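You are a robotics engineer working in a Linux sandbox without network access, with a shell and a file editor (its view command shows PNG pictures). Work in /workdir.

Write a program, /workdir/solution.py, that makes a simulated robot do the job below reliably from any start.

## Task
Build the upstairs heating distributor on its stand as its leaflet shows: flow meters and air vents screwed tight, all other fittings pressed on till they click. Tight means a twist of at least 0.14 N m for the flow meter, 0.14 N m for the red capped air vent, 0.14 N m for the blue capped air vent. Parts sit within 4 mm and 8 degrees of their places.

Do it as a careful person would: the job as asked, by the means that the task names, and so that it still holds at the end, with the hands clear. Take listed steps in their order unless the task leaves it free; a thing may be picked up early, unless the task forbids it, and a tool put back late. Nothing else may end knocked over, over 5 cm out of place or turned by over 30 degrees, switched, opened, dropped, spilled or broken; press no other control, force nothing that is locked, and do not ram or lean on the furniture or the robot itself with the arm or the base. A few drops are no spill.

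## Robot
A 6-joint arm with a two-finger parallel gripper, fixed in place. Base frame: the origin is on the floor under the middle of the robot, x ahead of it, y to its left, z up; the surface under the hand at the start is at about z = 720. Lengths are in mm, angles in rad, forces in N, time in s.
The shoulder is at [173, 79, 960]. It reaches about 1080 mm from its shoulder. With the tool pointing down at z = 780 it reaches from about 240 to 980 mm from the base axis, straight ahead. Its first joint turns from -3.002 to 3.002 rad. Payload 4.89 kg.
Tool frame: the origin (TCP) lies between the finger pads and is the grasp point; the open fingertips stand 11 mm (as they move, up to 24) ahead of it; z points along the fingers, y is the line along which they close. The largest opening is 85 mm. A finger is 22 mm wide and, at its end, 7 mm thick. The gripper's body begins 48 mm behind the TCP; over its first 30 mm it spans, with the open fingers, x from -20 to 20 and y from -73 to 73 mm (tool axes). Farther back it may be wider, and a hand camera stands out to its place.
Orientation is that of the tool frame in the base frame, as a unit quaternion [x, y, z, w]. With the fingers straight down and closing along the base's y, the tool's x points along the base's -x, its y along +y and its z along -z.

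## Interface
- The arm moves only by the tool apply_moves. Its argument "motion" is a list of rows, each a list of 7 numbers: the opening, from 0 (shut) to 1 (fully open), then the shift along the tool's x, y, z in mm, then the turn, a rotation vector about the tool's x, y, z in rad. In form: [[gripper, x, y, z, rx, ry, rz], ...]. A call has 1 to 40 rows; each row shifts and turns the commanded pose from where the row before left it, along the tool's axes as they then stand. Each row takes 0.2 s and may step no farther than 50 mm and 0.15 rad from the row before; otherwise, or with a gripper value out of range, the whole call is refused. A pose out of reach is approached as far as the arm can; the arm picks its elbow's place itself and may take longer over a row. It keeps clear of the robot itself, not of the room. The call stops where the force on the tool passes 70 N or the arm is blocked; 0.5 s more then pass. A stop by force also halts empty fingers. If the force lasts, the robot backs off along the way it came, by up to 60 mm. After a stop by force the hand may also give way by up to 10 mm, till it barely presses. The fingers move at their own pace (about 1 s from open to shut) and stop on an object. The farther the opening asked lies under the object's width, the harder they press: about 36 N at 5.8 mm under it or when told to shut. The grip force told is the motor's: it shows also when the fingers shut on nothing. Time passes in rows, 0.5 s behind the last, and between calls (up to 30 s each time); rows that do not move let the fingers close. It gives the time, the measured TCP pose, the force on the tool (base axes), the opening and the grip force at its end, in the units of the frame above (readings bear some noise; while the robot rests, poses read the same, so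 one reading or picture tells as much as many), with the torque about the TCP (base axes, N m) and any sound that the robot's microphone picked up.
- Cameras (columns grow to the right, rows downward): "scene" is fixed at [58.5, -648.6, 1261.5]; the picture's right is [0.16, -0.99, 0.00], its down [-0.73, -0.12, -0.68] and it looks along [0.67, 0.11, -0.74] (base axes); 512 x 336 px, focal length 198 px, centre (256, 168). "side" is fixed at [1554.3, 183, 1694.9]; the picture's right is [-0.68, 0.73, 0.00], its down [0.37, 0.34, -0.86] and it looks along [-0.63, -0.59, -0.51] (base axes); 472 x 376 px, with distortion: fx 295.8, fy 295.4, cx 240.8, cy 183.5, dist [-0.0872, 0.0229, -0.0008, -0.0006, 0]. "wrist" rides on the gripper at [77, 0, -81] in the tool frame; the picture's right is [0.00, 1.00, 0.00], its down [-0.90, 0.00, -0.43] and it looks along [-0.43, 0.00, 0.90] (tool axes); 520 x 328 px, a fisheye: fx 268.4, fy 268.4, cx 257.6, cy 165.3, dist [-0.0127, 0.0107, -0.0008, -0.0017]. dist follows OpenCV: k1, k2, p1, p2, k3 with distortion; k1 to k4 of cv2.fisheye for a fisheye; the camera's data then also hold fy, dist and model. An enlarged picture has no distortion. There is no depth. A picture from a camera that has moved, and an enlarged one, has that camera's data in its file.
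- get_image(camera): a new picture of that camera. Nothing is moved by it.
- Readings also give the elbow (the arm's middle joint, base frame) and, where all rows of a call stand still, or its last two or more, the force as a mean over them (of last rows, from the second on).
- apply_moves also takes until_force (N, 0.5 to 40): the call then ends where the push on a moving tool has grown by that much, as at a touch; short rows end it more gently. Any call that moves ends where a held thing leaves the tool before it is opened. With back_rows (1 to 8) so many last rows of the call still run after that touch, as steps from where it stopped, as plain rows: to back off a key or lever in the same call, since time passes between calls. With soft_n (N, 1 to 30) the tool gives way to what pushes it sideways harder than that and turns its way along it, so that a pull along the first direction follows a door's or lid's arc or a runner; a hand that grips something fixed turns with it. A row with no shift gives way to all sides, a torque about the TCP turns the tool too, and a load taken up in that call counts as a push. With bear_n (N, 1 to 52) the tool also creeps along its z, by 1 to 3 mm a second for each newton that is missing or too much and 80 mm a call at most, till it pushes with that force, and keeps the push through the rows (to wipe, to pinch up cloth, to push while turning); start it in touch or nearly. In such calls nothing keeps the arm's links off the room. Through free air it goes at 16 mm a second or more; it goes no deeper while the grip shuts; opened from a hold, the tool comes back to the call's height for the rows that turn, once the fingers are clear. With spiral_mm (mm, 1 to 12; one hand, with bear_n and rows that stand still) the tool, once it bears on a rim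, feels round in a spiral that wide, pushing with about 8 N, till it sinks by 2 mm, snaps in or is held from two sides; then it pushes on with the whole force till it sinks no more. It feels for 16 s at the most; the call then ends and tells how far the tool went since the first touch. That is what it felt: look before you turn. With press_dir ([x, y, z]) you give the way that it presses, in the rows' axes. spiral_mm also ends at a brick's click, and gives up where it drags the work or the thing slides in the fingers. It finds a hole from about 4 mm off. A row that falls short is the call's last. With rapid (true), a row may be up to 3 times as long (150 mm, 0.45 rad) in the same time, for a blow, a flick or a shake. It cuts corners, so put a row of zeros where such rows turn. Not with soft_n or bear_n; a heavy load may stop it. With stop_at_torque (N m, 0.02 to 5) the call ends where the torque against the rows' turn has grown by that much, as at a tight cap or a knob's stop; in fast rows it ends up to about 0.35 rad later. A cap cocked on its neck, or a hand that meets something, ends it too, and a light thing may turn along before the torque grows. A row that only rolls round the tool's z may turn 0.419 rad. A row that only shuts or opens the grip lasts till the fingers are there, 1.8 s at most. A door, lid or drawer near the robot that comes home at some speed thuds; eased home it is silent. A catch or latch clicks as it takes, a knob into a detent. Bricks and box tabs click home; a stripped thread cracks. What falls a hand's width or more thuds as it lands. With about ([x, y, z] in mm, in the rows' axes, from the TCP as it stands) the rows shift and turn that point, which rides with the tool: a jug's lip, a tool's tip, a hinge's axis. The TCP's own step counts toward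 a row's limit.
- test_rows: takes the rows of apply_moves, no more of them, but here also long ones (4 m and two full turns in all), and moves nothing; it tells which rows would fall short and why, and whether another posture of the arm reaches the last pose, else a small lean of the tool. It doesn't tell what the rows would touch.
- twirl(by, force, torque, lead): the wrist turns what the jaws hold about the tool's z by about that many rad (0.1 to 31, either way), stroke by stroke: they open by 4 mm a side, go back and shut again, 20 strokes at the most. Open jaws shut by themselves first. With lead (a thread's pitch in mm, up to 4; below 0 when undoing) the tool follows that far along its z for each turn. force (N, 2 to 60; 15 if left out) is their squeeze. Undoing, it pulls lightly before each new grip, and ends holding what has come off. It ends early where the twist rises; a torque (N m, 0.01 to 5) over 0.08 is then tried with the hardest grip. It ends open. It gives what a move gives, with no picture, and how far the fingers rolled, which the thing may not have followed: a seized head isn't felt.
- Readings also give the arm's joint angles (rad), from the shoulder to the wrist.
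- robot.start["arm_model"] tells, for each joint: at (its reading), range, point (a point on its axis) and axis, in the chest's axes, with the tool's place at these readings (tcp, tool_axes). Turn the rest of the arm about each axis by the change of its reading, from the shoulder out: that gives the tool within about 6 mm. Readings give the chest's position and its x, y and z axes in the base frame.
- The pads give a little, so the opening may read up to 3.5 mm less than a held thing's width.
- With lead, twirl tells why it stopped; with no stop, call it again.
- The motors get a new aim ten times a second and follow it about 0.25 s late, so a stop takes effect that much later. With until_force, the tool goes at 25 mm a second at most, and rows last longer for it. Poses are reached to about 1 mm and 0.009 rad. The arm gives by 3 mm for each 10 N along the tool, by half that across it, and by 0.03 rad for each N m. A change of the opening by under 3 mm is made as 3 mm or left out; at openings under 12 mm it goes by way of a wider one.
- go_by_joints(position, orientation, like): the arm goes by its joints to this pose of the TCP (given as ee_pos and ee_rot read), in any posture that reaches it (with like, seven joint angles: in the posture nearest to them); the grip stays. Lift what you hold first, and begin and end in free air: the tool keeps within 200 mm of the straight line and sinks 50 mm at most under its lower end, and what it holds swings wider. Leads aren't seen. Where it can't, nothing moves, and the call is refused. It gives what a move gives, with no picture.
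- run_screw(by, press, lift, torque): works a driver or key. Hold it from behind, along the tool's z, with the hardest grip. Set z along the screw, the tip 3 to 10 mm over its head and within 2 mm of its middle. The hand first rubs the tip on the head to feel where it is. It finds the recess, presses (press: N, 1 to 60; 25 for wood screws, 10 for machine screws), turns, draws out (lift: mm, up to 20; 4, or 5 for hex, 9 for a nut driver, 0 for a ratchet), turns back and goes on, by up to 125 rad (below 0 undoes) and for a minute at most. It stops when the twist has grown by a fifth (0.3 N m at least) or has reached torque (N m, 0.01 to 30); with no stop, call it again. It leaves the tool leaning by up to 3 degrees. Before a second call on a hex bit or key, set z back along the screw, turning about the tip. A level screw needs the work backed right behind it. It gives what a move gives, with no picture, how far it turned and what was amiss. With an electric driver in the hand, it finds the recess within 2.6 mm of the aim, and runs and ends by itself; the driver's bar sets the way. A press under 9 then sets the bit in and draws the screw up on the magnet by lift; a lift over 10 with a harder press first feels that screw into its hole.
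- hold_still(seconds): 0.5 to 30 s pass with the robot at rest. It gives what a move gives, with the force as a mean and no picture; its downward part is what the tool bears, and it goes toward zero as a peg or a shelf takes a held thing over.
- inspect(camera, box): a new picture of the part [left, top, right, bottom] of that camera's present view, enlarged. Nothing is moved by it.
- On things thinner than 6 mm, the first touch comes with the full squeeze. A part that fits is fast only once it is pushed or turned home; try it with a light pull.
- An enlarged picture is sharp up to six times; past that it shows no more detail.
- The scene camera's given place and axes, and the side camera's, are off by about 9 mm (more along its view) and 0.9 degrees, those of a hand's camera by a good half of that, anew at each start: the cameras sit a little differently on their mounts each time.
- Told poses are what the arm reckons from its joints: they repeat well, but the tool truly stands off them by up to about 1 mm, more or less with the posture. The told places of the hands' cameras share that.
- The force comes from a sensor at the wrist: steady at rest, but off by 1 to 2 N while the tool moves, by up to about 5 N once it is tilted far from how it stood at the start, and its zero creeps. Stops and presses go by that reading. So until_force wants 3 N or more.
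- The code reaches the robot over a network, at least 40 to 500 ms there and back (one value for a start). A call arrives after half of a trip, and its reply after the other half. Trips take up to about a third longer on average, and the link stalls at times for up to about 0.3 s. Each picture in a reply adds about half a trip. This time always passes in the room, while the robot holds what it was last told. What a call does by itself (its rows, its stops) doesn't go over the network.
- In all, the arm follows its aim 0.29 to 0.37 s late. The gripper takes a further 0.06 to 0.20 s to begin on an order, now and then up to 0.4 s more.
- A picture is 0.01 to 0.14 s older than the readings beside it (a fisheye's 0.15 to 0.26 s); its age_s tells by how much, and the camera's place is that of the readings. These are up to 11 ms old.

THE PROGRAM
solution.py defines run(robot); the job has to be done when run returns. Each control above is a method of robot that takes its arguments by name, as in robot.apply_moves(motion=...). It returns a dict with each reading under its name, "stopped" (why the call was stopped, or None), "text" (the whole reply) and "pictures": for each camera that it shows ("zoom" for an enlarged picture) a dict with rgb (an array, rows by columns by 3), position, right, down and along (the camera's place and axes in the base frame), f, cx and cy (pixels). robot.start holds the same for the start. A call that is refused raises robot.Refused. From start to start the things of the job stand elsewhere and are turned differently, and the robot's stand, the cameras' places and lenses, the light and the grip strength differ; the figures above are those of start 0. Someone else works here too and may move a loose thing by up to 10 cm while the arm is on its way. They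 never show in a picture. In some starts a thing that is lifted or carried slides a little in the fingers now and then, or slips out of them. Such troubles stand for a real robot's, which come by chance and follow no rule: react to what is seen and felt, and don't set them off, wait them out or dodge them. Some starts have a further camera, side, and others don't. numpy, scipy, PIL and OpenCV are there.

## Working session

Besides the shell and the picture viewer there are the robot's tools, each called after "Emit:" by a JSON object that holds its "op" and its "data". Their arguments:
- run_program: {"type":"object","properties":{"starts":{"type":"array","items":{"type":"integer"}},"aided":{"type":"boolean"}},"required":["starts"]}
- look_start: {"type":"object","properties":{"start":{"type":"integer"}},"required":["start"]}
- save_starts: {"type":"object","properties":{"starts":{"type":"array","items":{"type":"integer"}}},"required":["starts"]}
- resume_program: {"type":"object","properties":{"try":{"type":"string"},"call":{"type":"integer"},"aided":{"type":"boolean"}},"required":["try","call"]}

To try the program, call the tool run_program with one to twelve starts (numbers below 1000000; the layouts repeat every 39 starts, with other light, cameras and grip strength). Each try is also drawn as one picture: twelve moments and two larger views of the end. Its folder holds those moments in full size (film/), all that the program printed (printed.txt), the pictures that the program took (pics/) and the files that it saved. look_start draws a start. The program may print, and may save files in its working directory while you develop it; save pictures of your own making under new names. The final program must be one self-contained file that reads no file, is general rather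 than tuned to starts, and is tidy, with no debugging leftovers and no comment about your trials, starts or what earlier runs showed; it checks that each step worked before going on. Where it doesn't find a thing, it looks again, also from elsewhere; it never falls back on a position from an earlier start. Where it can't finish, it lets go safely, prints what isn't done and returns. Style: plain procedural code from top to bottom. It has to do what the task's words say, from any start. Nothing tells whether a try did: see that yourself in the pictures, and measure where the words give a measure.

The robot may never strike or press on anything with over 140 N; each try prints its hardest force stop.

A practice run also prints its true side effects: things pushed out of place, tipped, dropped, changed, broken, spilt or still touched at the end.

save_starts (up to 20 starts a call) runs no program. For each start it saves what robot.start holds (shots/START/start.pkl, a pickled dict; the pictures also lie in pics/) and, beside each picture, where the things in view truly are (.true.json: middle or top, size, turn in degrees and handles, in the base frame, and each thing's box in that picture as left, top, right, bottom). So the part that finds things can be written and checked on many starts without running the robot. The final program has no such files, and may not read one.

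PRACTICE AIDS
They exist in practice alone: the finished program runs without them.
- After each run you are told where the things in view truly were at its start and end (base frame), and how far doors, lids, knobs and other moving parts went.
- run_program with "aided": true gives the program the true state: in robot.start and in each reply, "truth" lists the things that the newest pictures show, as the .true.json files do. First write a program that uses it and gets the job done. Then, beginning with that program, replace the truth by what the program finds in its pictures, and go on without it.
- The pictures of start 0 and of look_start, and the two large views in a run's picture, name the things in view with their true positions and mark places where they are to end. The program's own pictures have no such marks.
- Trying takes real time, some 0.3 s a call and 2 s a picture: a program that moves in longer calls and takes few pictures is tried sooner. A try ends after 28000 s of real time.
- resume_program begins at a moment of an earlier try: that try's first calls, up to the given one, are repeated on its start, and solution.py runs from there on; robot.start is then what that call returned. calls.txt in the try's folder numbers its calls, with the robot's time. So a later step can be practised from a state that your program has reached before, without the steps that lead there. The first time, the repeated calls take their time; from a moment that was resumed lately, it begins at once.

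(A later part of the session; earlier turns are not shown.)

Emit:
{"op": "run_program", "data": {"starts": [12,14,16,18,19,22,24,25,26,27,28,31], "aided": true}}

```text
start 12: the program ran to its end; ended at 104 s after 44 calls; force stops 0; side effects: none; picture: runs/026_start12/film.png
truly, at the start (base frame, mm): flow bar middle [712.0, -406.0, 750.0], turned 45.0 degrees; return bar middle [757.0, -450.0, 750.0], turned 45.0 degrees; saddle clip middle [394.0, -494.0, 731.0], turned 127.0 degrees; saddle clip middle [456.0, -419.0, 731.0], turned -26.0 degrees; saddle clip middle [677.0, -361.0, 731.0], turned 144.0 degrees; saddle clip middle [289.0, -307.0, 731.0], turned 73.0 degrees; flow meter middle [647.0, -119.0, 733.0], turned 28.0 degrees; flow meter middle [951.0, -98.0, 733.0], turned 126.0 degrees; flow meter middle [859.0, 2.0, 733.0], turned 67.0 degrees; flow meter middle [1018.0, -229.0, 733.0], turned 104.0 degrees; red capped air vent middle [767.0, -37.0, 735.0], turned -155.0 degrees; blue capped air vent middle [520.0, -726.0, 735.0], turned 164.0 degrees; valve actuator middle [971.0, -304.0, 740.0], turned 130.0 degrees; valve actuator middle [920.0, -257.0, 740.0], turned -155.0 degrees; valve actuator middle [879.0, -151.0, 740.0], turned 164.0 degrees; valve actuator middle [799.0, 99.0, 740.0], turned -6.0 degrees
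truly, at the end (base frame, mm): flow bar middle [712.0, -406.0, 750.0], turned 45.0 degrees; return bar middle [757.0, -450.0, 750.0], turned 45.0 degrees; saddle clip middle [394.0, -494.0, 731.0], turned 127.0 degrees; saddle clip middle [456.0, -419.0, 731.0], turned -26.0 degrees; saddle clip middle [677.0, -361.0, 731.0], turned 144.0 degrees; saddle clip middle [289.0, -307.0, 731.0], turned 73.0 degrees; flow meter middle [647.0, -119.0, 733.0], turned 28.0 degrees; flow meter middle [951.0, -98.0, 733.0], turned 126.0 degrees; flow meter middle [859.0, 2.0, 733.0], turned 67.0 degrees; flow meter middle [1018.0, -229.0, 733.0], turned 104.0 degrees; red capped air vent middle [767.0, -37.0, 735.0], turned -155.0 degrees; blue capped air vent middle [520.0, -726.0, 735.0], turned 164.0 degrees; valve actuator middle [971.0, -304.0, 740.0], turned 130.0 degrees; valve actuator middle [920.0, -257.0, 740.0], turned -155.0 degrees; valve actuator middle [879.0, -151.0, 740.0], turned 164.0 degrees; valve actuator middle [799.0, 99.0, 740.0], turned -6.0 degrees
filled 0 t 104.2 cpu 33 wall 199

start 14: the program ran to its end; ended at 105 s after 44 calls; force stops 0; side effects: none; picture: runs/026_start14/film.png
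truly, at the start (base frame, mm): flow bar middle [712.0, -406.0, 750.0], turned 45.0 degrees; return bar middle [757.0, -450.0, 750.0], turned 45.0 degrees; saddle clip middle [644.0, -391.0, 731.0], turned 139.0 degrees; saddle clip middle [417.0, -567.0, 731.0], turned -172.0 degrees; saddle clip middle [424.0, -690.0, 731.0], turned 18.0 degrees; saddle clip middle [449.0, -287.0, 731.0], turned 148.0 degrees; flow meter middle [656.0, -62.0, 733.0], turned -160.0 degrees; flow meter middle [740.0, 0.0, 733.0], turned -35.0 degrees; flow meter middle [1018.0, -138.0, 733.0], turned 69.0 degrees; flow meter middle [837.0, -70.0, 733.0], turned -132.0 degrees; red capped air vent middle [997.0, -62.0, 735.0], turned 137.0 degrees; blue capped air vent middle [352.0, -377.0, 735.0], turned 55.0 degrees; valve actuator middle [682.0, 56.0, 740.0], turned -128.0 degrees; valve actuator middle [959.0, -259.0, 740.0], turned 149.0 degrees; valve actuator middle [962.0, 24.0, 740.0], turned -20.0 degrees; valve actuator middle [871.0, -118.0, 740.0], turned 34.0 degrees
truly, at the end (base frame, mm): flow bar middle [712.0, -406.0, 750.0], turned 45.0 degrees; return bar middle [757.0, -450.0, 750.0], turned 45.0 degrees; saddle clip middle [644.0, -391.0, 731.0], turned 139.0 degrees; saddle clip middle [417.0, -567.0, 731.0], turned -172.0 degrees; saddle clip middle [424.0, -690.0, 731.0], turned 18.0 degrees; saddle clip middle [449.0, -287.0, 731.0], turned 148.0 degrees; flow meter middle [656.0, -62.0, 733.0], turned -160.0 degrees; flow meter middle [740.0, 0.0, 733.0], turned -35.0 degrees; flow meter middle [1018.0, -138.0, 733.0], turned 69.0 degrees; flow meter middle [837.0, -70.0, 733.0], turned -132.0 degrees; red capped air vent middle [997.0, -62.0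, 735.0], turned 137.0 degrees; blue capped air vent middle [352.0, -377.0, 735.0], turned 55.0 degrees; valve actuator middle [682.0, 56.0, 740.0], turned -128.0 degrees; valve actuator middle [959.0, -259.0, 740.0], turned 149.0 degrees; valve actuator middle [962.0, 24.0, 740.0], turned -20.0 degrees; valve actuator middle [871.0, -118.0, 740.0], turned 34.0 degrees
filled 0 t 104.7 cpu 33 wall 209

start 16: the program ran to its end; ended at 105 s after 44 calls; force stops 0; side effects: none; picture: runs/026_start16/film.png
truly, at the start (base frame, mm): flow bar middle [712.0, -406.0, 750.0], turned 45.0 degrees; return bar middle [757.0, -450.0, 750.0], turned 45.0 degrees; saddle clip middle [551.0, -643.0, 731.0], turned 133.0 degrees; saddle clip middle [515.0, -209.0, 731.0], turned -47.0 degrees; saddle clip middle [400.0, -349.0, 731.0], turned 174.0 degrees; saddle clip middle [325.0, -420.0, 731.0], turned 144.0 degrees; flow meter middle [873.0, -20.0, 733.0], turned 26.0 degrees; flow meter middle [484.0, -274.0, 733.0], turned 11.0 degrees; flow meter middle [636.0, -122.0, 733.0], turned -118.0 degrees; flow meter middle [673.0, -21.0, 733.0], turned -166.0 degrees; red capped air vent middle [784.0, -53.0, 735.0], turned 60.0 degrees; blue capped air vent middle [489.0, -447.0, 735.0], turned 10.0 degrees; valve actuator middle [909.0, -172.0, 740.0], turned -30.0 degrees; valve actuator middle [974.0, -110.0, 740.0], turned 148.0 degrees; valve actuator middle [580.0, -163.0, 740.0], turned 167.0 degrees; valve actuator middle [750.0, 91.0, 740.0], turned -84.0 degrees
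truly, at the end (base frame, mm): flow bar middle [712.0, -406.0, 750.0], turned 45.0 degrees; return bar middle [757.0, -450.0, 750.0], turned 45.0 degrees; saddle clip middle [551.0, -643.0, 731.0], turned 133.0 degrees; saddle clip middle [515.0, -209.0, 731.0], turned -47.0 degrees; saddle clip middle [400.0, -349.0, 731.0], turned 174.0 degrees; saddle clip middle [325.0, -420.0, 731.0], turned 144.0 degrees; flow meter middle [873.0, -20.0, 733.0], turned 26.0 degrees; flow meter middle [484.0, -274.0, 733.0], turned 11.0 degrees; flow meter middle [636.0, -122.0, 733.0], turned -118.0 degrees; flow meter middle [673.0, -21.0, 733.0], turned -166.0 degrees; red capped air vent middle [784.0, -53.0, 735.0], turned 60.0 degrees; blue capped air vent middle [489.0, -447.0, 735.0], turned 10.0 degrees; valve actuator middle [909.0, -172.0, 740.0], turned -30.0 degrees; valve actuator middle [974.0, -110.0, 740.0], turned 148.0 degrees; valve actuator middle [580.0, -163.0, 740.0], turned 167.0 degrees; valve actuator middle [750.0, 91.0, 740.0], turned -84.0 degrees
filled 0 t 105.2 cpu 31 wall 216

start 18: the program ran to its end; ended at 128 s after 45 calls; force stops 0; side effects: none; picture: runs/026_start18/film.png
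truly, at the start (base frame, mm): flow bar middle [559.0, -66.0, 750.0], turned -90.0 degrees; return bar middle [496.0, -66.0, 750.0], turned -90.0 degrees; saddle clip middle [809.0, 303.0, 731.0], turned -139.0 degrees; saddle clip middle [757.0, 193.0, 731.0], turned 41.0 degrees; saddle clip middle [614.0, 14.0, 731.0], turned -3.0 degrees; saddle clip middle [819.0, 134.0, 731.0], turned -170.0 degrees; flow meter middle [795.0, -374.0, 733.0], turned -37.0 degrees; flow meter middle [818.0, -48.0, 733.0], turned 61.0 degrees; flow meter middle [497.0, -442.0, 733.0], turned -177.0 degrees; flow meter middle [643.0, -391.0, 733.0], turned 6.0 degrees; red capped air vent middle [541.0, -319.0, 735.0], turned -27.0 degrees; blue capped air vent middle [519.0, 334.0, 735.0], turned 129.0 degrees; valve actuator middle [823.0, -129.0, 740.0], turned 64.0 degrees; valve actuator middle [637.0, -459.0, 740.0], turned -137.0 degrees; valve actuator middle [502.0, -385.0, 740.0], turned -177.0 degrees; valve actuator middle [694.0, -538.0, 740.0], turned -18.0 degrees
truly, at the end (base frame, mm): flow bar middle [559.0, -66.0, 750.0], turned -90.0 degrees; return bar middle [496.0, -66.0, 750.0], turned -90.0 degrees; saddle clip middle [809.0, 303.0, 731.0], turned -139.0 degrees; saddle clip middle [757.0, 193.0, 731.0], turned 41.0 degrees; saddle clip middle [614.0, 14.0, 731.0], turned -3.0 degrees; saddle clip middle [819.0, 134.0, 731.0], turned -170.0 degrees; flow meter middle [795.0, -374.0, 733.0], turned -37.0 degrees; flow meter middle [818.0, -48.0, 733.0], turned 61.0 degrees; flow meter middle [497.0, -442.0, 733.0], turned -177.0 degrees; flow meter middle [643.0, -391.0, 733.0], turned 6.0 degrees; red capped air vent middle [541.0, -319.0, 735.0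], turned -27.0 degrees; blue capped air vent middle [519.0, 334.0, 735.0], turned 129.0 degrees; valve actuator middle [823.0, -129.0, 740.0], turned 64.0 degrees; valve actuator middle [637.0, -459.0, 740.0], turned -137.0 degrees; valve actuator middle [502.0, -385.0, 740.0], turned -177.0 degrees; valve actuator middle [694.0, -538.0, 740.0], turned -18.0 degrees
filled 0 t 128.1 cpu 36 wall 234

start 19: the program ran to its end; ended at 108 s after 44 calls; force stops 0; side effects: none; picture: runs/026_start19/film.png
truly, at the start (base frame, mm): flow bar middle [677.0, -583.0, 750.0], turned 45.0 degrees; return bar middle [721.0, -627.0, 750.0], turned 45.0 degrees; saddle clip middle [516.0, -859.0, 731.0], turned 12.0 degrees; saddle clip middle [388.0, -467.0, 731.0], turned 19.0 degrees; saddle clip middle [256.0, -549.0, 731.0], turned -139.0 degrees; saddle clip middle [316.0, -777.0, 731.0], turned 36.0 degrees; flow meter middle [969.0, -391.0, 733.0], turned -105.0 degrees; flow meter middle [908.0, -257.0, 733.0], turned 103.0 degrees; flow meter middle [869.0, -152.0, 733.0], turned -27.0 degrees; flow meter middle [820.0, -207.0, 733.0], turned -167.0 degrees; red capped air vent middle [621.0, -223.0, 735.0], turned 157.0 degrees; blue capped air vent middle [193.0, -614.0, 735.0], turned -139.0 degrees; valve actuator middle [877.0, -353.0, 740.0], turned 0.0 degrees; valve actuator middle [720.0, -227.0, 740.0], turned 156.0 degrees; valve actuator middle [773.0, -271.0, 740.0], turned 44.0 degrees; valve actuator middle [709.0, -87.0, 740.0], turned 141.0 degrees
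truly, at the end (base frame, mm): flow bar middle [677.0, -583.0, 750.0], turned 45.0 degrees; return bar middle [721.0, -627.0, 750.0], turned 45.0 degrees; saddle clip middle [516.0, -859.0, 731.0], turned 12.0 degrees; saddle clip middle [388.0, -467.0, 731.0], turned 19.0 degrees; saddle clip middle [256.0, -549.0, 731.0], turned -139.0 degrees; saddle clip middle [316.0, -777.0, 731.0], turned 36.0 degrees; flow meter middle [969.0, -391.0, 733.0], turned -105.0 degrees; flow meter middle [908.0, -257.0, 733.0], turned 103.0 degrees; flow meter middle [869.0, -152.0, 733.0], turned -27.0 degrees; flow meter middle [820.0, -207.0, 733.0], turned -167.0 degrees; red capped air vent middle [621.0, -223.0, 735.0], turned 157.0 degrees; blue capped air vent middle [193.0, -614.0, 735.0], turned -139.0 degrees; valve actuator middle [877.0, -353.0, 740.0], turned 0.0 degrees; valve actuator middle [720.0, -227.0, 740.0], turned 156.0 degrees; valve actuator middle [773.0, -271.0, 740.0], turned 44.0 degrees; valve actuator middle [709.0, -87.0, 740.0], turned 141.0 degrees
filled 0 t 107.6 cpu 34 wall 211

start 22: the program ran to its end; ended at 101 s after 44 calls; force stops 0; side effects: none; picture: runs/026_start22/film.png
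truly, at the start (base frame, mm): flow bar middle [712.0, -547.0, 750.0], turned 45.0 degrees; return bar middle [757.0, -592.0, 750.0], turned 45.0 degrees; saddle clip middle [437.0, -713.0, 731.0], turned 126.0 degrees; saddle clip middle [262.0, -643.0, 731.0], turned 158.0 degrees; saddle clip middle [439.0, -543.0, 731.0], turned -101.0 degrees; saddle clip middle [360.0, -701.0, 731.0], turned 14.0 degrees; flow meter middle [677.0, -48.0, 733.0], turned -11.0 degrees; flow meter middle [985.0, -323.0, 733.0], turned -134.0 degrees; flow meter middle [700.0, -182.0, 733.0], turned -56.0 degrees; flow meter middle [848.0, -301.0, 733.0], turned 112.0 degrees; red capped air vent middle [1009.0, -229.0, 735.0], turned -42.0 degrees; blue capped air vent middle [343.0, -544.0, 735.0], turned -135.0 degrees; valve actuator middle [938.0, -415.0, 740.0], turned 129.0 degrees; valve actuator middle [876.0, -111.0, 740.0], turned 59.0 degrees; valve actuator middle [956.0, -158.0, 740.0], turned -92.0 degrees; valve actuator middle [872.0, -204.0, 740.0], turned 47.0 degrees
truly, at the end (base frame, mm): flow bar middle [712.0, -547.0, 750.0], turned 45.0 degrees; return bar middle [757.0, -592.0, 750.0], turned 45.0 degrees; saddle clip middle [437.0, -713.0, 731.0], turned 126.0 degrees; saddle clip middle [262.0, -643.0, 731.0], turned 158.0 degrees; saddle clip middle [439.0, -543.0, 731.0], turned -101.0 degrees; saddle clip middle [360.0, -701.0, 731.0], turned 14.0 degrees; flow meter middle [677.0, -48.0, 733.0], turned -11.0 degrees; flow meter middle [985.0, -323.0, 733.0], turned -134.0 degrees; flow meter middle [700.0, -182.0, 733.0], turned -56.0 degrees; flow meter middle [848.0, -301.0, 733.0], turned 112.0 degrees; red capped air vent middle [1009.0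, -229.0, 735.0], turned -42.0 degrees; blue capped air vent middle [343.0, -544.0, 735.0], turned -135.0 degrees; valve actuator middle [938.0, -415.0, 740.0], turned 129.0 degrees; valve actuator middle [876.0, -111.0, 740.0], turned 59.0 degrees; valve actuator middle [956.0, -158.0, 740.0], turned -92.0 degrees; valve actuator middle [872.0, -204.0, 740.0], turned 47.0 degrees
filled 0 t 101.0 cpu 29 wall 196

start 24: the program ran to its end; ended at 119 s after 44 calls; force stops 0; side effects: none; picture: runs/026_start24/film.png
truly, at the start (base frame, mm): flow bar middle [677.0, -441.0, 750.0], turned 45.0 degrees; return bar middle [721.0, -486.0, 750.0], turned 45.0 degrees; saddle clip middle [280.0, -616.0, 731.0], turned 26.0 degrees; saddle clip middle [427.0, -560.0, 731.0], turned -44.0 degrees; saddle clip middle [469.0, -797.0, 731.0], turned -29.0 degrees; saddle clip middle [274.0, -470.0, 731.0], turned 169.0 degrees; flow meter middle [830.0, -213.0, 733.0], turned 152.0 degrees; flow meter middle [769.0, -103.0, 733.0], turned 151.0 degrees; flow meter middle [791.0, -508.0, 733.0], turned 28.0 degrees; flow meter middle [932.0, -240.0, 733.0], turned -134.0 degrees; red capped air vent middle [989.0, -159.0, 735.0], turned -131.0 degrees; blue capped air vent middle [364.0, -604.0, 735.0], turned -6.0 degrees; valve actuator middle [780.0, -9.0, 740.0], turned -77.0 degrees; valve actuator middle [913.0, -33.0, 740.0], turned -20.0 degrees; valve actuator middle [734.0, -166.0, 740.0], turned 141.0 degrees; valve actuator middle [610.0, -145.0, 740.0], turned -148.0 degrees
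truly, at the end (base frame, mm): flow bar middle [677.0, -441.0, 750.0], turned 45.0 degrees; return bar middle [721.0, -486.0, 750.0], turned 45.0 degrees; saddle clip middle [280.0, -616.0, 731.0], turned 26.0 degrees; saddle clip middle [427.0, -560.0, 731.0], turned -44.0 degrees; saddle clip middle [469.0, -797.0, 731.0], turned -29.0 degrees; saddle clip middle [274.0, -470.0, 731.0], turned 169.0 degrees; flow meter middle [830.0, -213.0, 733.0], turned 152.0 degrees; flow meter middle [769.0, -103.0, 733.0], turned 151.0 degrees; flow meter middle [791.0, -508.0, 733.0], turned 28.0 degrees; flow meter middle [932.0, -240.0, 733.0], turned -134.0 degrees; red capped air vent middle [989.0, -159.0, 735.0], turned -131.0 degrees; blue capped air vent middle [364.0, -604.0, 735.0], turned -6.0 degrees; valve actuator middle [780.0, -9.0, 740.0], turned -77.0 degrees; valve actuator middle [913.0, -33.0, 740.0], turned -20.0 degrees; valve actuator middle [734.0, -166.0, 740.0], turned 141.0 degrees; valve actuator middle [610.0, -145.0, 740.0], turned -148.0 degrees
filled 0 t 119.2 cpu 33 wall 219

start 25: the program ran to its end; ended at 108 s after 44 calls; force stops 0; side effects: none; picture: runs/026_start25/film.png
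truly, at the start (base frame, mm): flow bar middle [641.0, -477.0, 750.0], turned 45.0 degrees; return bar middle [686.0, -521.0, 750.0], turned 45.0 degrees; saddle clip middle [495.0, -752.0, 731.0], turned 154.0 degrees; saddle clip middle [428.0, -570.0, 731.0], turned 73.0 degrees; saddle clip middle [230.0, -640.0, 731.0], turned 2.0 degrees; saddle clip middle [217.0, -489.0, 731.0], turned 140.0 degrees; flow meter middle [773.0, -256.0, 733.0], turned 153.0 degrees; flow meter middle [984.0, -245.0, 733.0], turned -135.0 degrees; flow meter middle [799.0, -52.0, 733.0], turned -120.0 degrees; flow meter middle [594.0, -27.0, 733.0], turned 38.0 degrees; red capped air vent middle [755.0, -137.0, 735.0], turned 81.0 degrees; blue capped air vent middle [415.0, -722.0, 735.0], turned -95.0 degrees; valve actuator middle [669.0, -80.0, 740.0], turned -70.0 degrees; valve actuator middle [866.0, -328.0, 740.0], turned -89.0 degrees; valve actuator middle [823.0, -206.0, 740.0], turned 28.0 degrees; valve actuator middle [602.0, -153.0, 740.0], turned -158.0 degrees
truly, at the end (base frame, mm): flow bar middle [641.0, -477.0, 750.0], turned 45.0 degrees; return bar middle [686.0, -521.0, 750.0], turned 45.0 degrees; saddle clip middle [495.0, -752.0, 731.0], turned 154.0 degrees; saddle clip middle [428.0, -570.0, 731.0], turned 73.0 degrees; saddle clip middle [230.0, -640.0, 731.0], turned 2.0 degrees; saddle clip middle [217.0, -489.0, 731.0], turned 140.0 degrees; flow meter middle [773.0, -256.0, 733.0], turned 153.0 degrees; flow meter middle [984.0, -245.0, 733.0], turned -135.0 degrees; flow meter middle [799.0, -52.0, 733.0], turned -120.0 degrees; flow meter middle [594.0, -27.0, 733.0], turned 38.0 degrees; red capped air vent middle [755.0, -137.0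, 735.0], turned 81.0 degrees; blue capped air vent middle [415.0, -722.0, 735.0], turned -95.0 degrees; valve actuator middle [669.0, -80.0, 740.0], turned -70.0 degrees; valve actuator middle [866.0, -328.0, 740.0], turned -89.0 degrees; valve actuator middle [823.0, -206.0, 740.0], turned 28.0 degrees; valve actuator middle [602.0, -153.0, 740.0], turned -158.0 degrees
filled 0 t 107.9 cpu 31 wall 220

start 26: the program ran to its end; ended at 108 s after 44 calls; force stops 0; side effects: none; picture: runs/026_start26/film.png
truly, at the start (base frame, mm): flow bar middle [677.0, -441.0, 750.0], turned 45.0 degrees; return bar middle [721.0, -486.0, 750.0], turned 45.0 degrees; saddle clip middle [481.0, -531.0, 731.0], turned 46.0 degrees; saddle clip middle [305.0, -632.0, 731.0], turned -153.0 degrees; saddle clip middle [222.0, -428.0, 731.0], turned -22.0 degrees; saddle clip middle [543.0, -665.0, 731.0], turned -144.0 degrees; flow meter middle [1005.0, -220.0, 733.0], turned 100.0 degrees; flow meter middle [763.0, -16.0, 733.0], turned -10.0 degrees; flow meter middle [910.0, -65.0, 733.0], turned -150.0 degrees; flow meter middle [924.0, -154.0, 733.0], turned -72.0 degrees; red capped air vent middle [863.0, -22.0, 735.0], turned -131.0 degrees; blue capped air vent middle [270.0, -368.0, 735.0], turned 47.0 degrees; valve actuator middle [883.0, -285.0, 740.0], turned -72.0 degrees; valve actuator middle [790.0, -145.0, 740.0], turned -114.0 degrees; valve actuator middle [825.0, 50.0, 740.0], turned 126.0 degrees; valve actuator middle [720.0, -83.0, 740.0], turned -96.0 degrees
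truly, at the end (base frame, mm): flow bar middle [677.0, -441.0, 750.0], turned 45.0 degrees; return bar middle [721.0, -486.0, 750.0], turned 45.0 degrees; saddle clip middle [481.0, -531.0, 731.0], turned 46.0 degrees; saddle clip middle [305.0, -632.0, 731.0], turned -153.0 degrees; saddle clip middle [222.0, -428.0, 731.0], turned -22.0 degrees; saddle clip middle [543.0, -665.0, 731.0], turned -144.0 degrees; flow meter middle [1005.0, -220.0, 733.0], turned 100.0 degrees; flow meter middle [763.0, -16.0, 733.0], turned -10.0 degrees; flow meter middle [910.0, -65.0, 733.0], turned -150.0 degrees; flow meter middle [924.0, -154.0, 733.0], turned -72.0 degrees; red capped air vent middle [863.0, -22.0, 735.0], turned -131.0 degrees; blue capped air vent middle [270.0, -368.0, 735.0], turned 47.0 degrees; valve actuator middle [883.0, -285.0, 740.0], turned -72.0 degrees; valve actuator middle [790.0, -145.0, 740.0], turned -114.0 degrees; valve actuator middle [825.0, 50.0, 740.0], turned 126.0 degrees; valve actuator middle [720.0, -83.0, 740.0], turned -96.0 degrees
filled 0 t 107.8 cpu 36 wall 211

start 27: the program ran to its end; ended at 116 s after 44 calls; force stops 0; side effects: none; picture: runs/026_start27/film.png
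truly, at the start (base frame, mm): flow bar middle [641.0, -476.0, 750.0], turned 45.0 degrees; return bar middle [686.0, -521.0, 750.0], turned 45.0 degrees; saddle clip middle [356.0, -756.0, 731.0], turned -129.0 degrees; saddle clip middle [415.0, -522.0, 731.0], turned 65.0 degrees; saddle clip middle [508.0, -711.0, 731.0], turned 152.0 degrees; saddle clip middle [407.0, -704.0, 731.0], turned -107.0 degrees; flow meter middle [819.0, -220.0, 733.0], turned -85.0 degrees; flow meter middle [462.0, -278.0, 733.0], turned -178.0 degrees; flow meter middle [796.0, -501.0, 733.0], turned -67.0 degrees; flow meter middle [855.0, -160.0, 733.0], turned 154.0 degrees; red capped air vent middle [699.0, -171.0, 735.0], turned -54.0 degrees; blue capped air vent middle [167.0, -514.0, 735.0], turned -159.0 degrees; valve actuator middle [818.0, -30.0, 740.0], turned -40.0 degrees; valve actuator middle [663.0, -14.0, 740.0], turned 115.0 degrees; valve actuator middle [859.0, -338.0, 740.0], turned -55.0 degrees; valve actuator middle [741.0, -88.0, 740.0], turned -144.0 degrees
truly, at the end (base frame, mm): flow bar middle [641.0, -476.0, 750.0], turned 45.0 degrees; return bar middle [686.0, -521.0, 750.0], turned 45.0 degrees; saddle clip middle [356.0, -756.0, 731.0], turned -129.0 degrees; saddle clip middle [415.0, -522.0, 731.0], turned 65.0 degrees; saddle clip middle [508.0, -711.0, 731.0], turned 152.0 degrees; saddle clip middle [407.0, -704.0, 731.0], turned -107.0 degrees; flow meter middle [819.0, -220.0, 733.0], turned -85.0 degrees; flow meter middle [462.0, -278.0, 733.0], turned -178.0 degrees; flow meter middle [796.0, -501.0, 733.0], turned -67.0 degrees; flow meter middle [855.0, -160.0, 733.0], turned 154.0 degrees; red capped air vent middle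 [699.0, -171.0, 735.0], turned -54.0 degrees; blue capped air vent middle [167.0, -514.0, 735.0], turned -159.0 degrees; valve actuator middle [818.0, -30.0, 740.0], turned -40.0 degrees; valve actuator middle [663.0, -14.0, 740.0], turned 115.0 degrees; valve actuator middle [859.0, -338.0, 740.0], turned -55.0 degrees; valve actuator middle [741.0, -88.0, 740.0], turned -144.0 degrees
filled 0 t 115.7 cpu 36 wall 232

start 28: the program ran to its end; ended at 113 s after 44 calls; force stops 0; side effects: none; picture: runs/026_start28/film.png
truly, at the start (base frame, mm): flow bar middle [606.0, -512.0, 750.0], turned 45.0 degrees; return bar middle [651.0, -556.0, 750.0], turned 45.0 degrees; saddle clip middle [382.0, -801.0, 731.0], turned 135.0 degrees; saddle clip middle [296.0, -565.0, 731.0], turned -157.0 degrees; saddle clip middle [259.0, -434.0, 731.0], turned -156.0 degrees; saddle clip middle [409.0, -600.0, 731.0], turned -19.0 degrees; flow meter middle [757.0, -237.0, 733.0], turned -119.0 degrees; flow meter middle [351.0, -345.0, 733.0], turned -140.0 degrees; flow meter middle [887.0, -260.0, 733.0], turned 72.0 degrees; flow meter middle [569.0, -136.0, 733.0], turned -5.0 degrees; red capped air vent middle [691.0, -28.0, 735.0], turned 34.0 degrees; blue capped air vent middle [338.0, -637.0, 735.0], turned 61.0 degrees; valve actuator middle [812.0, -314.0, 740.0], turned 112.0 degrees; valve actuator middle [496.0, -250.0, 740.0], turned 159.0 degrees; valve actuator middle [709.0, -130.0, 740.0], turned -63.0 degrees; valve actuator middle [762.0, -67.0, 740.0], turned -141.0 degrees
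truly, at the end (base frame, mm): flow bar middle [606.0, -512.0, 750.0], turned 45.0 degrees; return bar middle [651.0, -556.0, 750.0], turned 45.0 degrees; saddle clip middle [382.0, -801.0, 731.0], turned 135.0 degrees; saddle clip middle [296.0, -565.0, 731.0], turned -157.0 degrees; saddle clip middle [259.0, -434.0, 731.0], turned -156.0 degrees; saddle clip middle [409.0, -600.0, 731.0], turned -19.0 degrees; flow meter middle [757.0, -237.0, 733.0], turned -119.0 degrees; flow meter middle [351.0, -345.0, 733.0], turned -140.0 degrees; flow meter middle [887.0, -260.0, 733.0], turned 72.0 degrees; flow meter middle [569.0, -136.0, 733.0], turned -5.0 degrees; red capped air vent middle [691.0, -28.0, 735.0], turned 34.0 degrees; blue capped air vent middle [338.0, -637.0, 735.0], turned 61.0 degrees; valve actuator middle [812.0, -314.0, 740.0], turned 112.0 degrees; valve actuator middle [496.0, -250.0, 740.0], turned 159.0 degrees; valve actuator middle [709.0, -130.0, 740.0], turned -63.0 degrees; valve actuator middle [762.0, -67.0, 740.0], turned -141.0 degrees
filled 0 t 112.6 cpu 31 wall 225

start 31: the program ran to its end; ended at 111 s after 44 calls; force stops 0; side effects: none; picture: runs/026_start31/film.png
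truly, at the start (base frame, mm): flow bar middle [677.0, -512.0, 750.0], turned 45.0 degrees; return bar middle [721.0, -556.0, 750.0], turned 45.0 degrees; saddle clip middle [341.0, -459.0, 731.0], turned 151.0 degrees; saddle clip middle [229.0, -425.0, 731.0], turned 101.0 degrees; saddle clip middle [519.0, -696.0, 731.0], turned -125.0 degrees; saddle clip middle [487.0, -616.0, 731.0], turned 162.0 degrees; flow meter middle [975.0, -336.0, 733.0], turned 53.0 degrees; flow meter middle [755.0, -367.0, 733.0], turned 24.0 degrees; flow meter middle [847.0, -22.0, 733.0], turned -152.0 degrees; flow meter middle [978.0, -181.0, 733.0], turned 51.0 degrees; red capped air vent middle [693.0, 6.0, 735.0], turned -53.0 degrees; blue capped air vent middle [448.0, -712.0, 735.0], turned 176.0 degrees; valve actuator middle [720.0, -163.0, 740.0], turned 75.0 degrees; valve actuator middle [930.0, -283.0, 740.0], turned -87.0 degrees; valve actuator middle [857.0, -158.0, 740.0], turned -136.0 degrees; valve actuator middle [793.0, -221.0, 740.0], turned 161.0 degrees
truly, at the end (base frame, mm): flow bar middle [677.0, -512.0, 750.0], turned 45.0 degrees; return bar middle [721.0, -556.0, 750.0], turned 45.0 degrees; saddle clip middle [341.0, -459.0, 731.0], turned 151.0 degrees; saddle clip middle [229.0, -425.0, 731.0], turned 101.0 degrees; saddle clip middle [519.0, -696.0, 731.0], turned -125.0 degrees; saddle clip middle [487.0, -616.0, 731.0], turned 162.0 degrees; flow meter middle [975.0, -336.0, 733.0], turned 53.0 degrees; flow meter middle [755.0, -367.0, 733.0], turned 24.0 degrees; flow meter middle [847.0, -22.0, 733.0], turned -152.0 degrees; flow meter middle [978.0, -181.0, 733.0], turned 51.0 degrees; red capped air vent middle [693.0, 6.0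, 735.0], turned -53.0 degrees; blue capped air vent middle [448.0, -712.0, 735.0], turned 176.0 degrees; valve actuator middle [720.0, -163.0, 740.0], turned 75.0 degrees; valve actuator middle [930.0, -283.0, 740.0], turned -87.0 degrees; valve actuator middle [857.0, -158.0, 740.0], turned -136.0 degrees; valve actuator middle [793.0, -221.0, 740.0], turned 161.0 degrees
filled 0 t 111.2 cpu 34 wall 222
```

```bash
cd /workdir && ls && wc -l src/*.py && ls dev runs | head -150
```

```text
dev
pics
runs
shots
solution.py
src
start0
states
view
  219 src/a_model.py
  190 src/b_space.py
  457 src/c_vision.py
  155 src/d_motion.py
  187 src/e_plan.py
  148 src/f_find.py
  307 src/g_work.py
 1663 total
dev:
ba.py
build.py
ed.py
harness.py
lay.py
mont.py
off.py
pv.py
rect.py
reg.sh
survey_main.py
t1.py
t10.py
t2.py
t3.py
t4.py
t5.py
t6.py
t7.py
t8.py
t9.py
tile.py
tt.py
tv.py
x0.py
x1.py

runs:
002_start1
004_start6
005_start18
006_start18
007_start18
008_start18
009_start18
010_start18
011_start18
013_start1
013_start13
013_start15
013_start26
013_start36
013_start4
014_start0
014_start1
014_start10
014_start11
014_start2
014_start3
014_start4
014_start5
014_start6
014_start7
014_start8
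014_start9
015_start0
015_start3
015_start6
015_start9
016_start3
017_start0
017_start2
017_start3
017_start4
017_start6
017_start9
018_start0
019_start0
019_start13
019_start2
019_start3
019_start8
019_start9
020_start0
020_start18
020_start2
020_start4
020_start8
021_start13
022_start17
022_start20
022_start21
022_start23
022_start29
022_start30
022_start35
022_start37
023_start0
023_start13
023_start2
023_start20
023_start23
023_start3
024_start3
025_start15
025_start17
025_start20
025_start29
025_start30
025_start7
026_start12
026_start14
026_start16
026_start18
026_start19
026_start22
026_start24
026_start25
026_start26
026_start27
026_start28
026_start31
```

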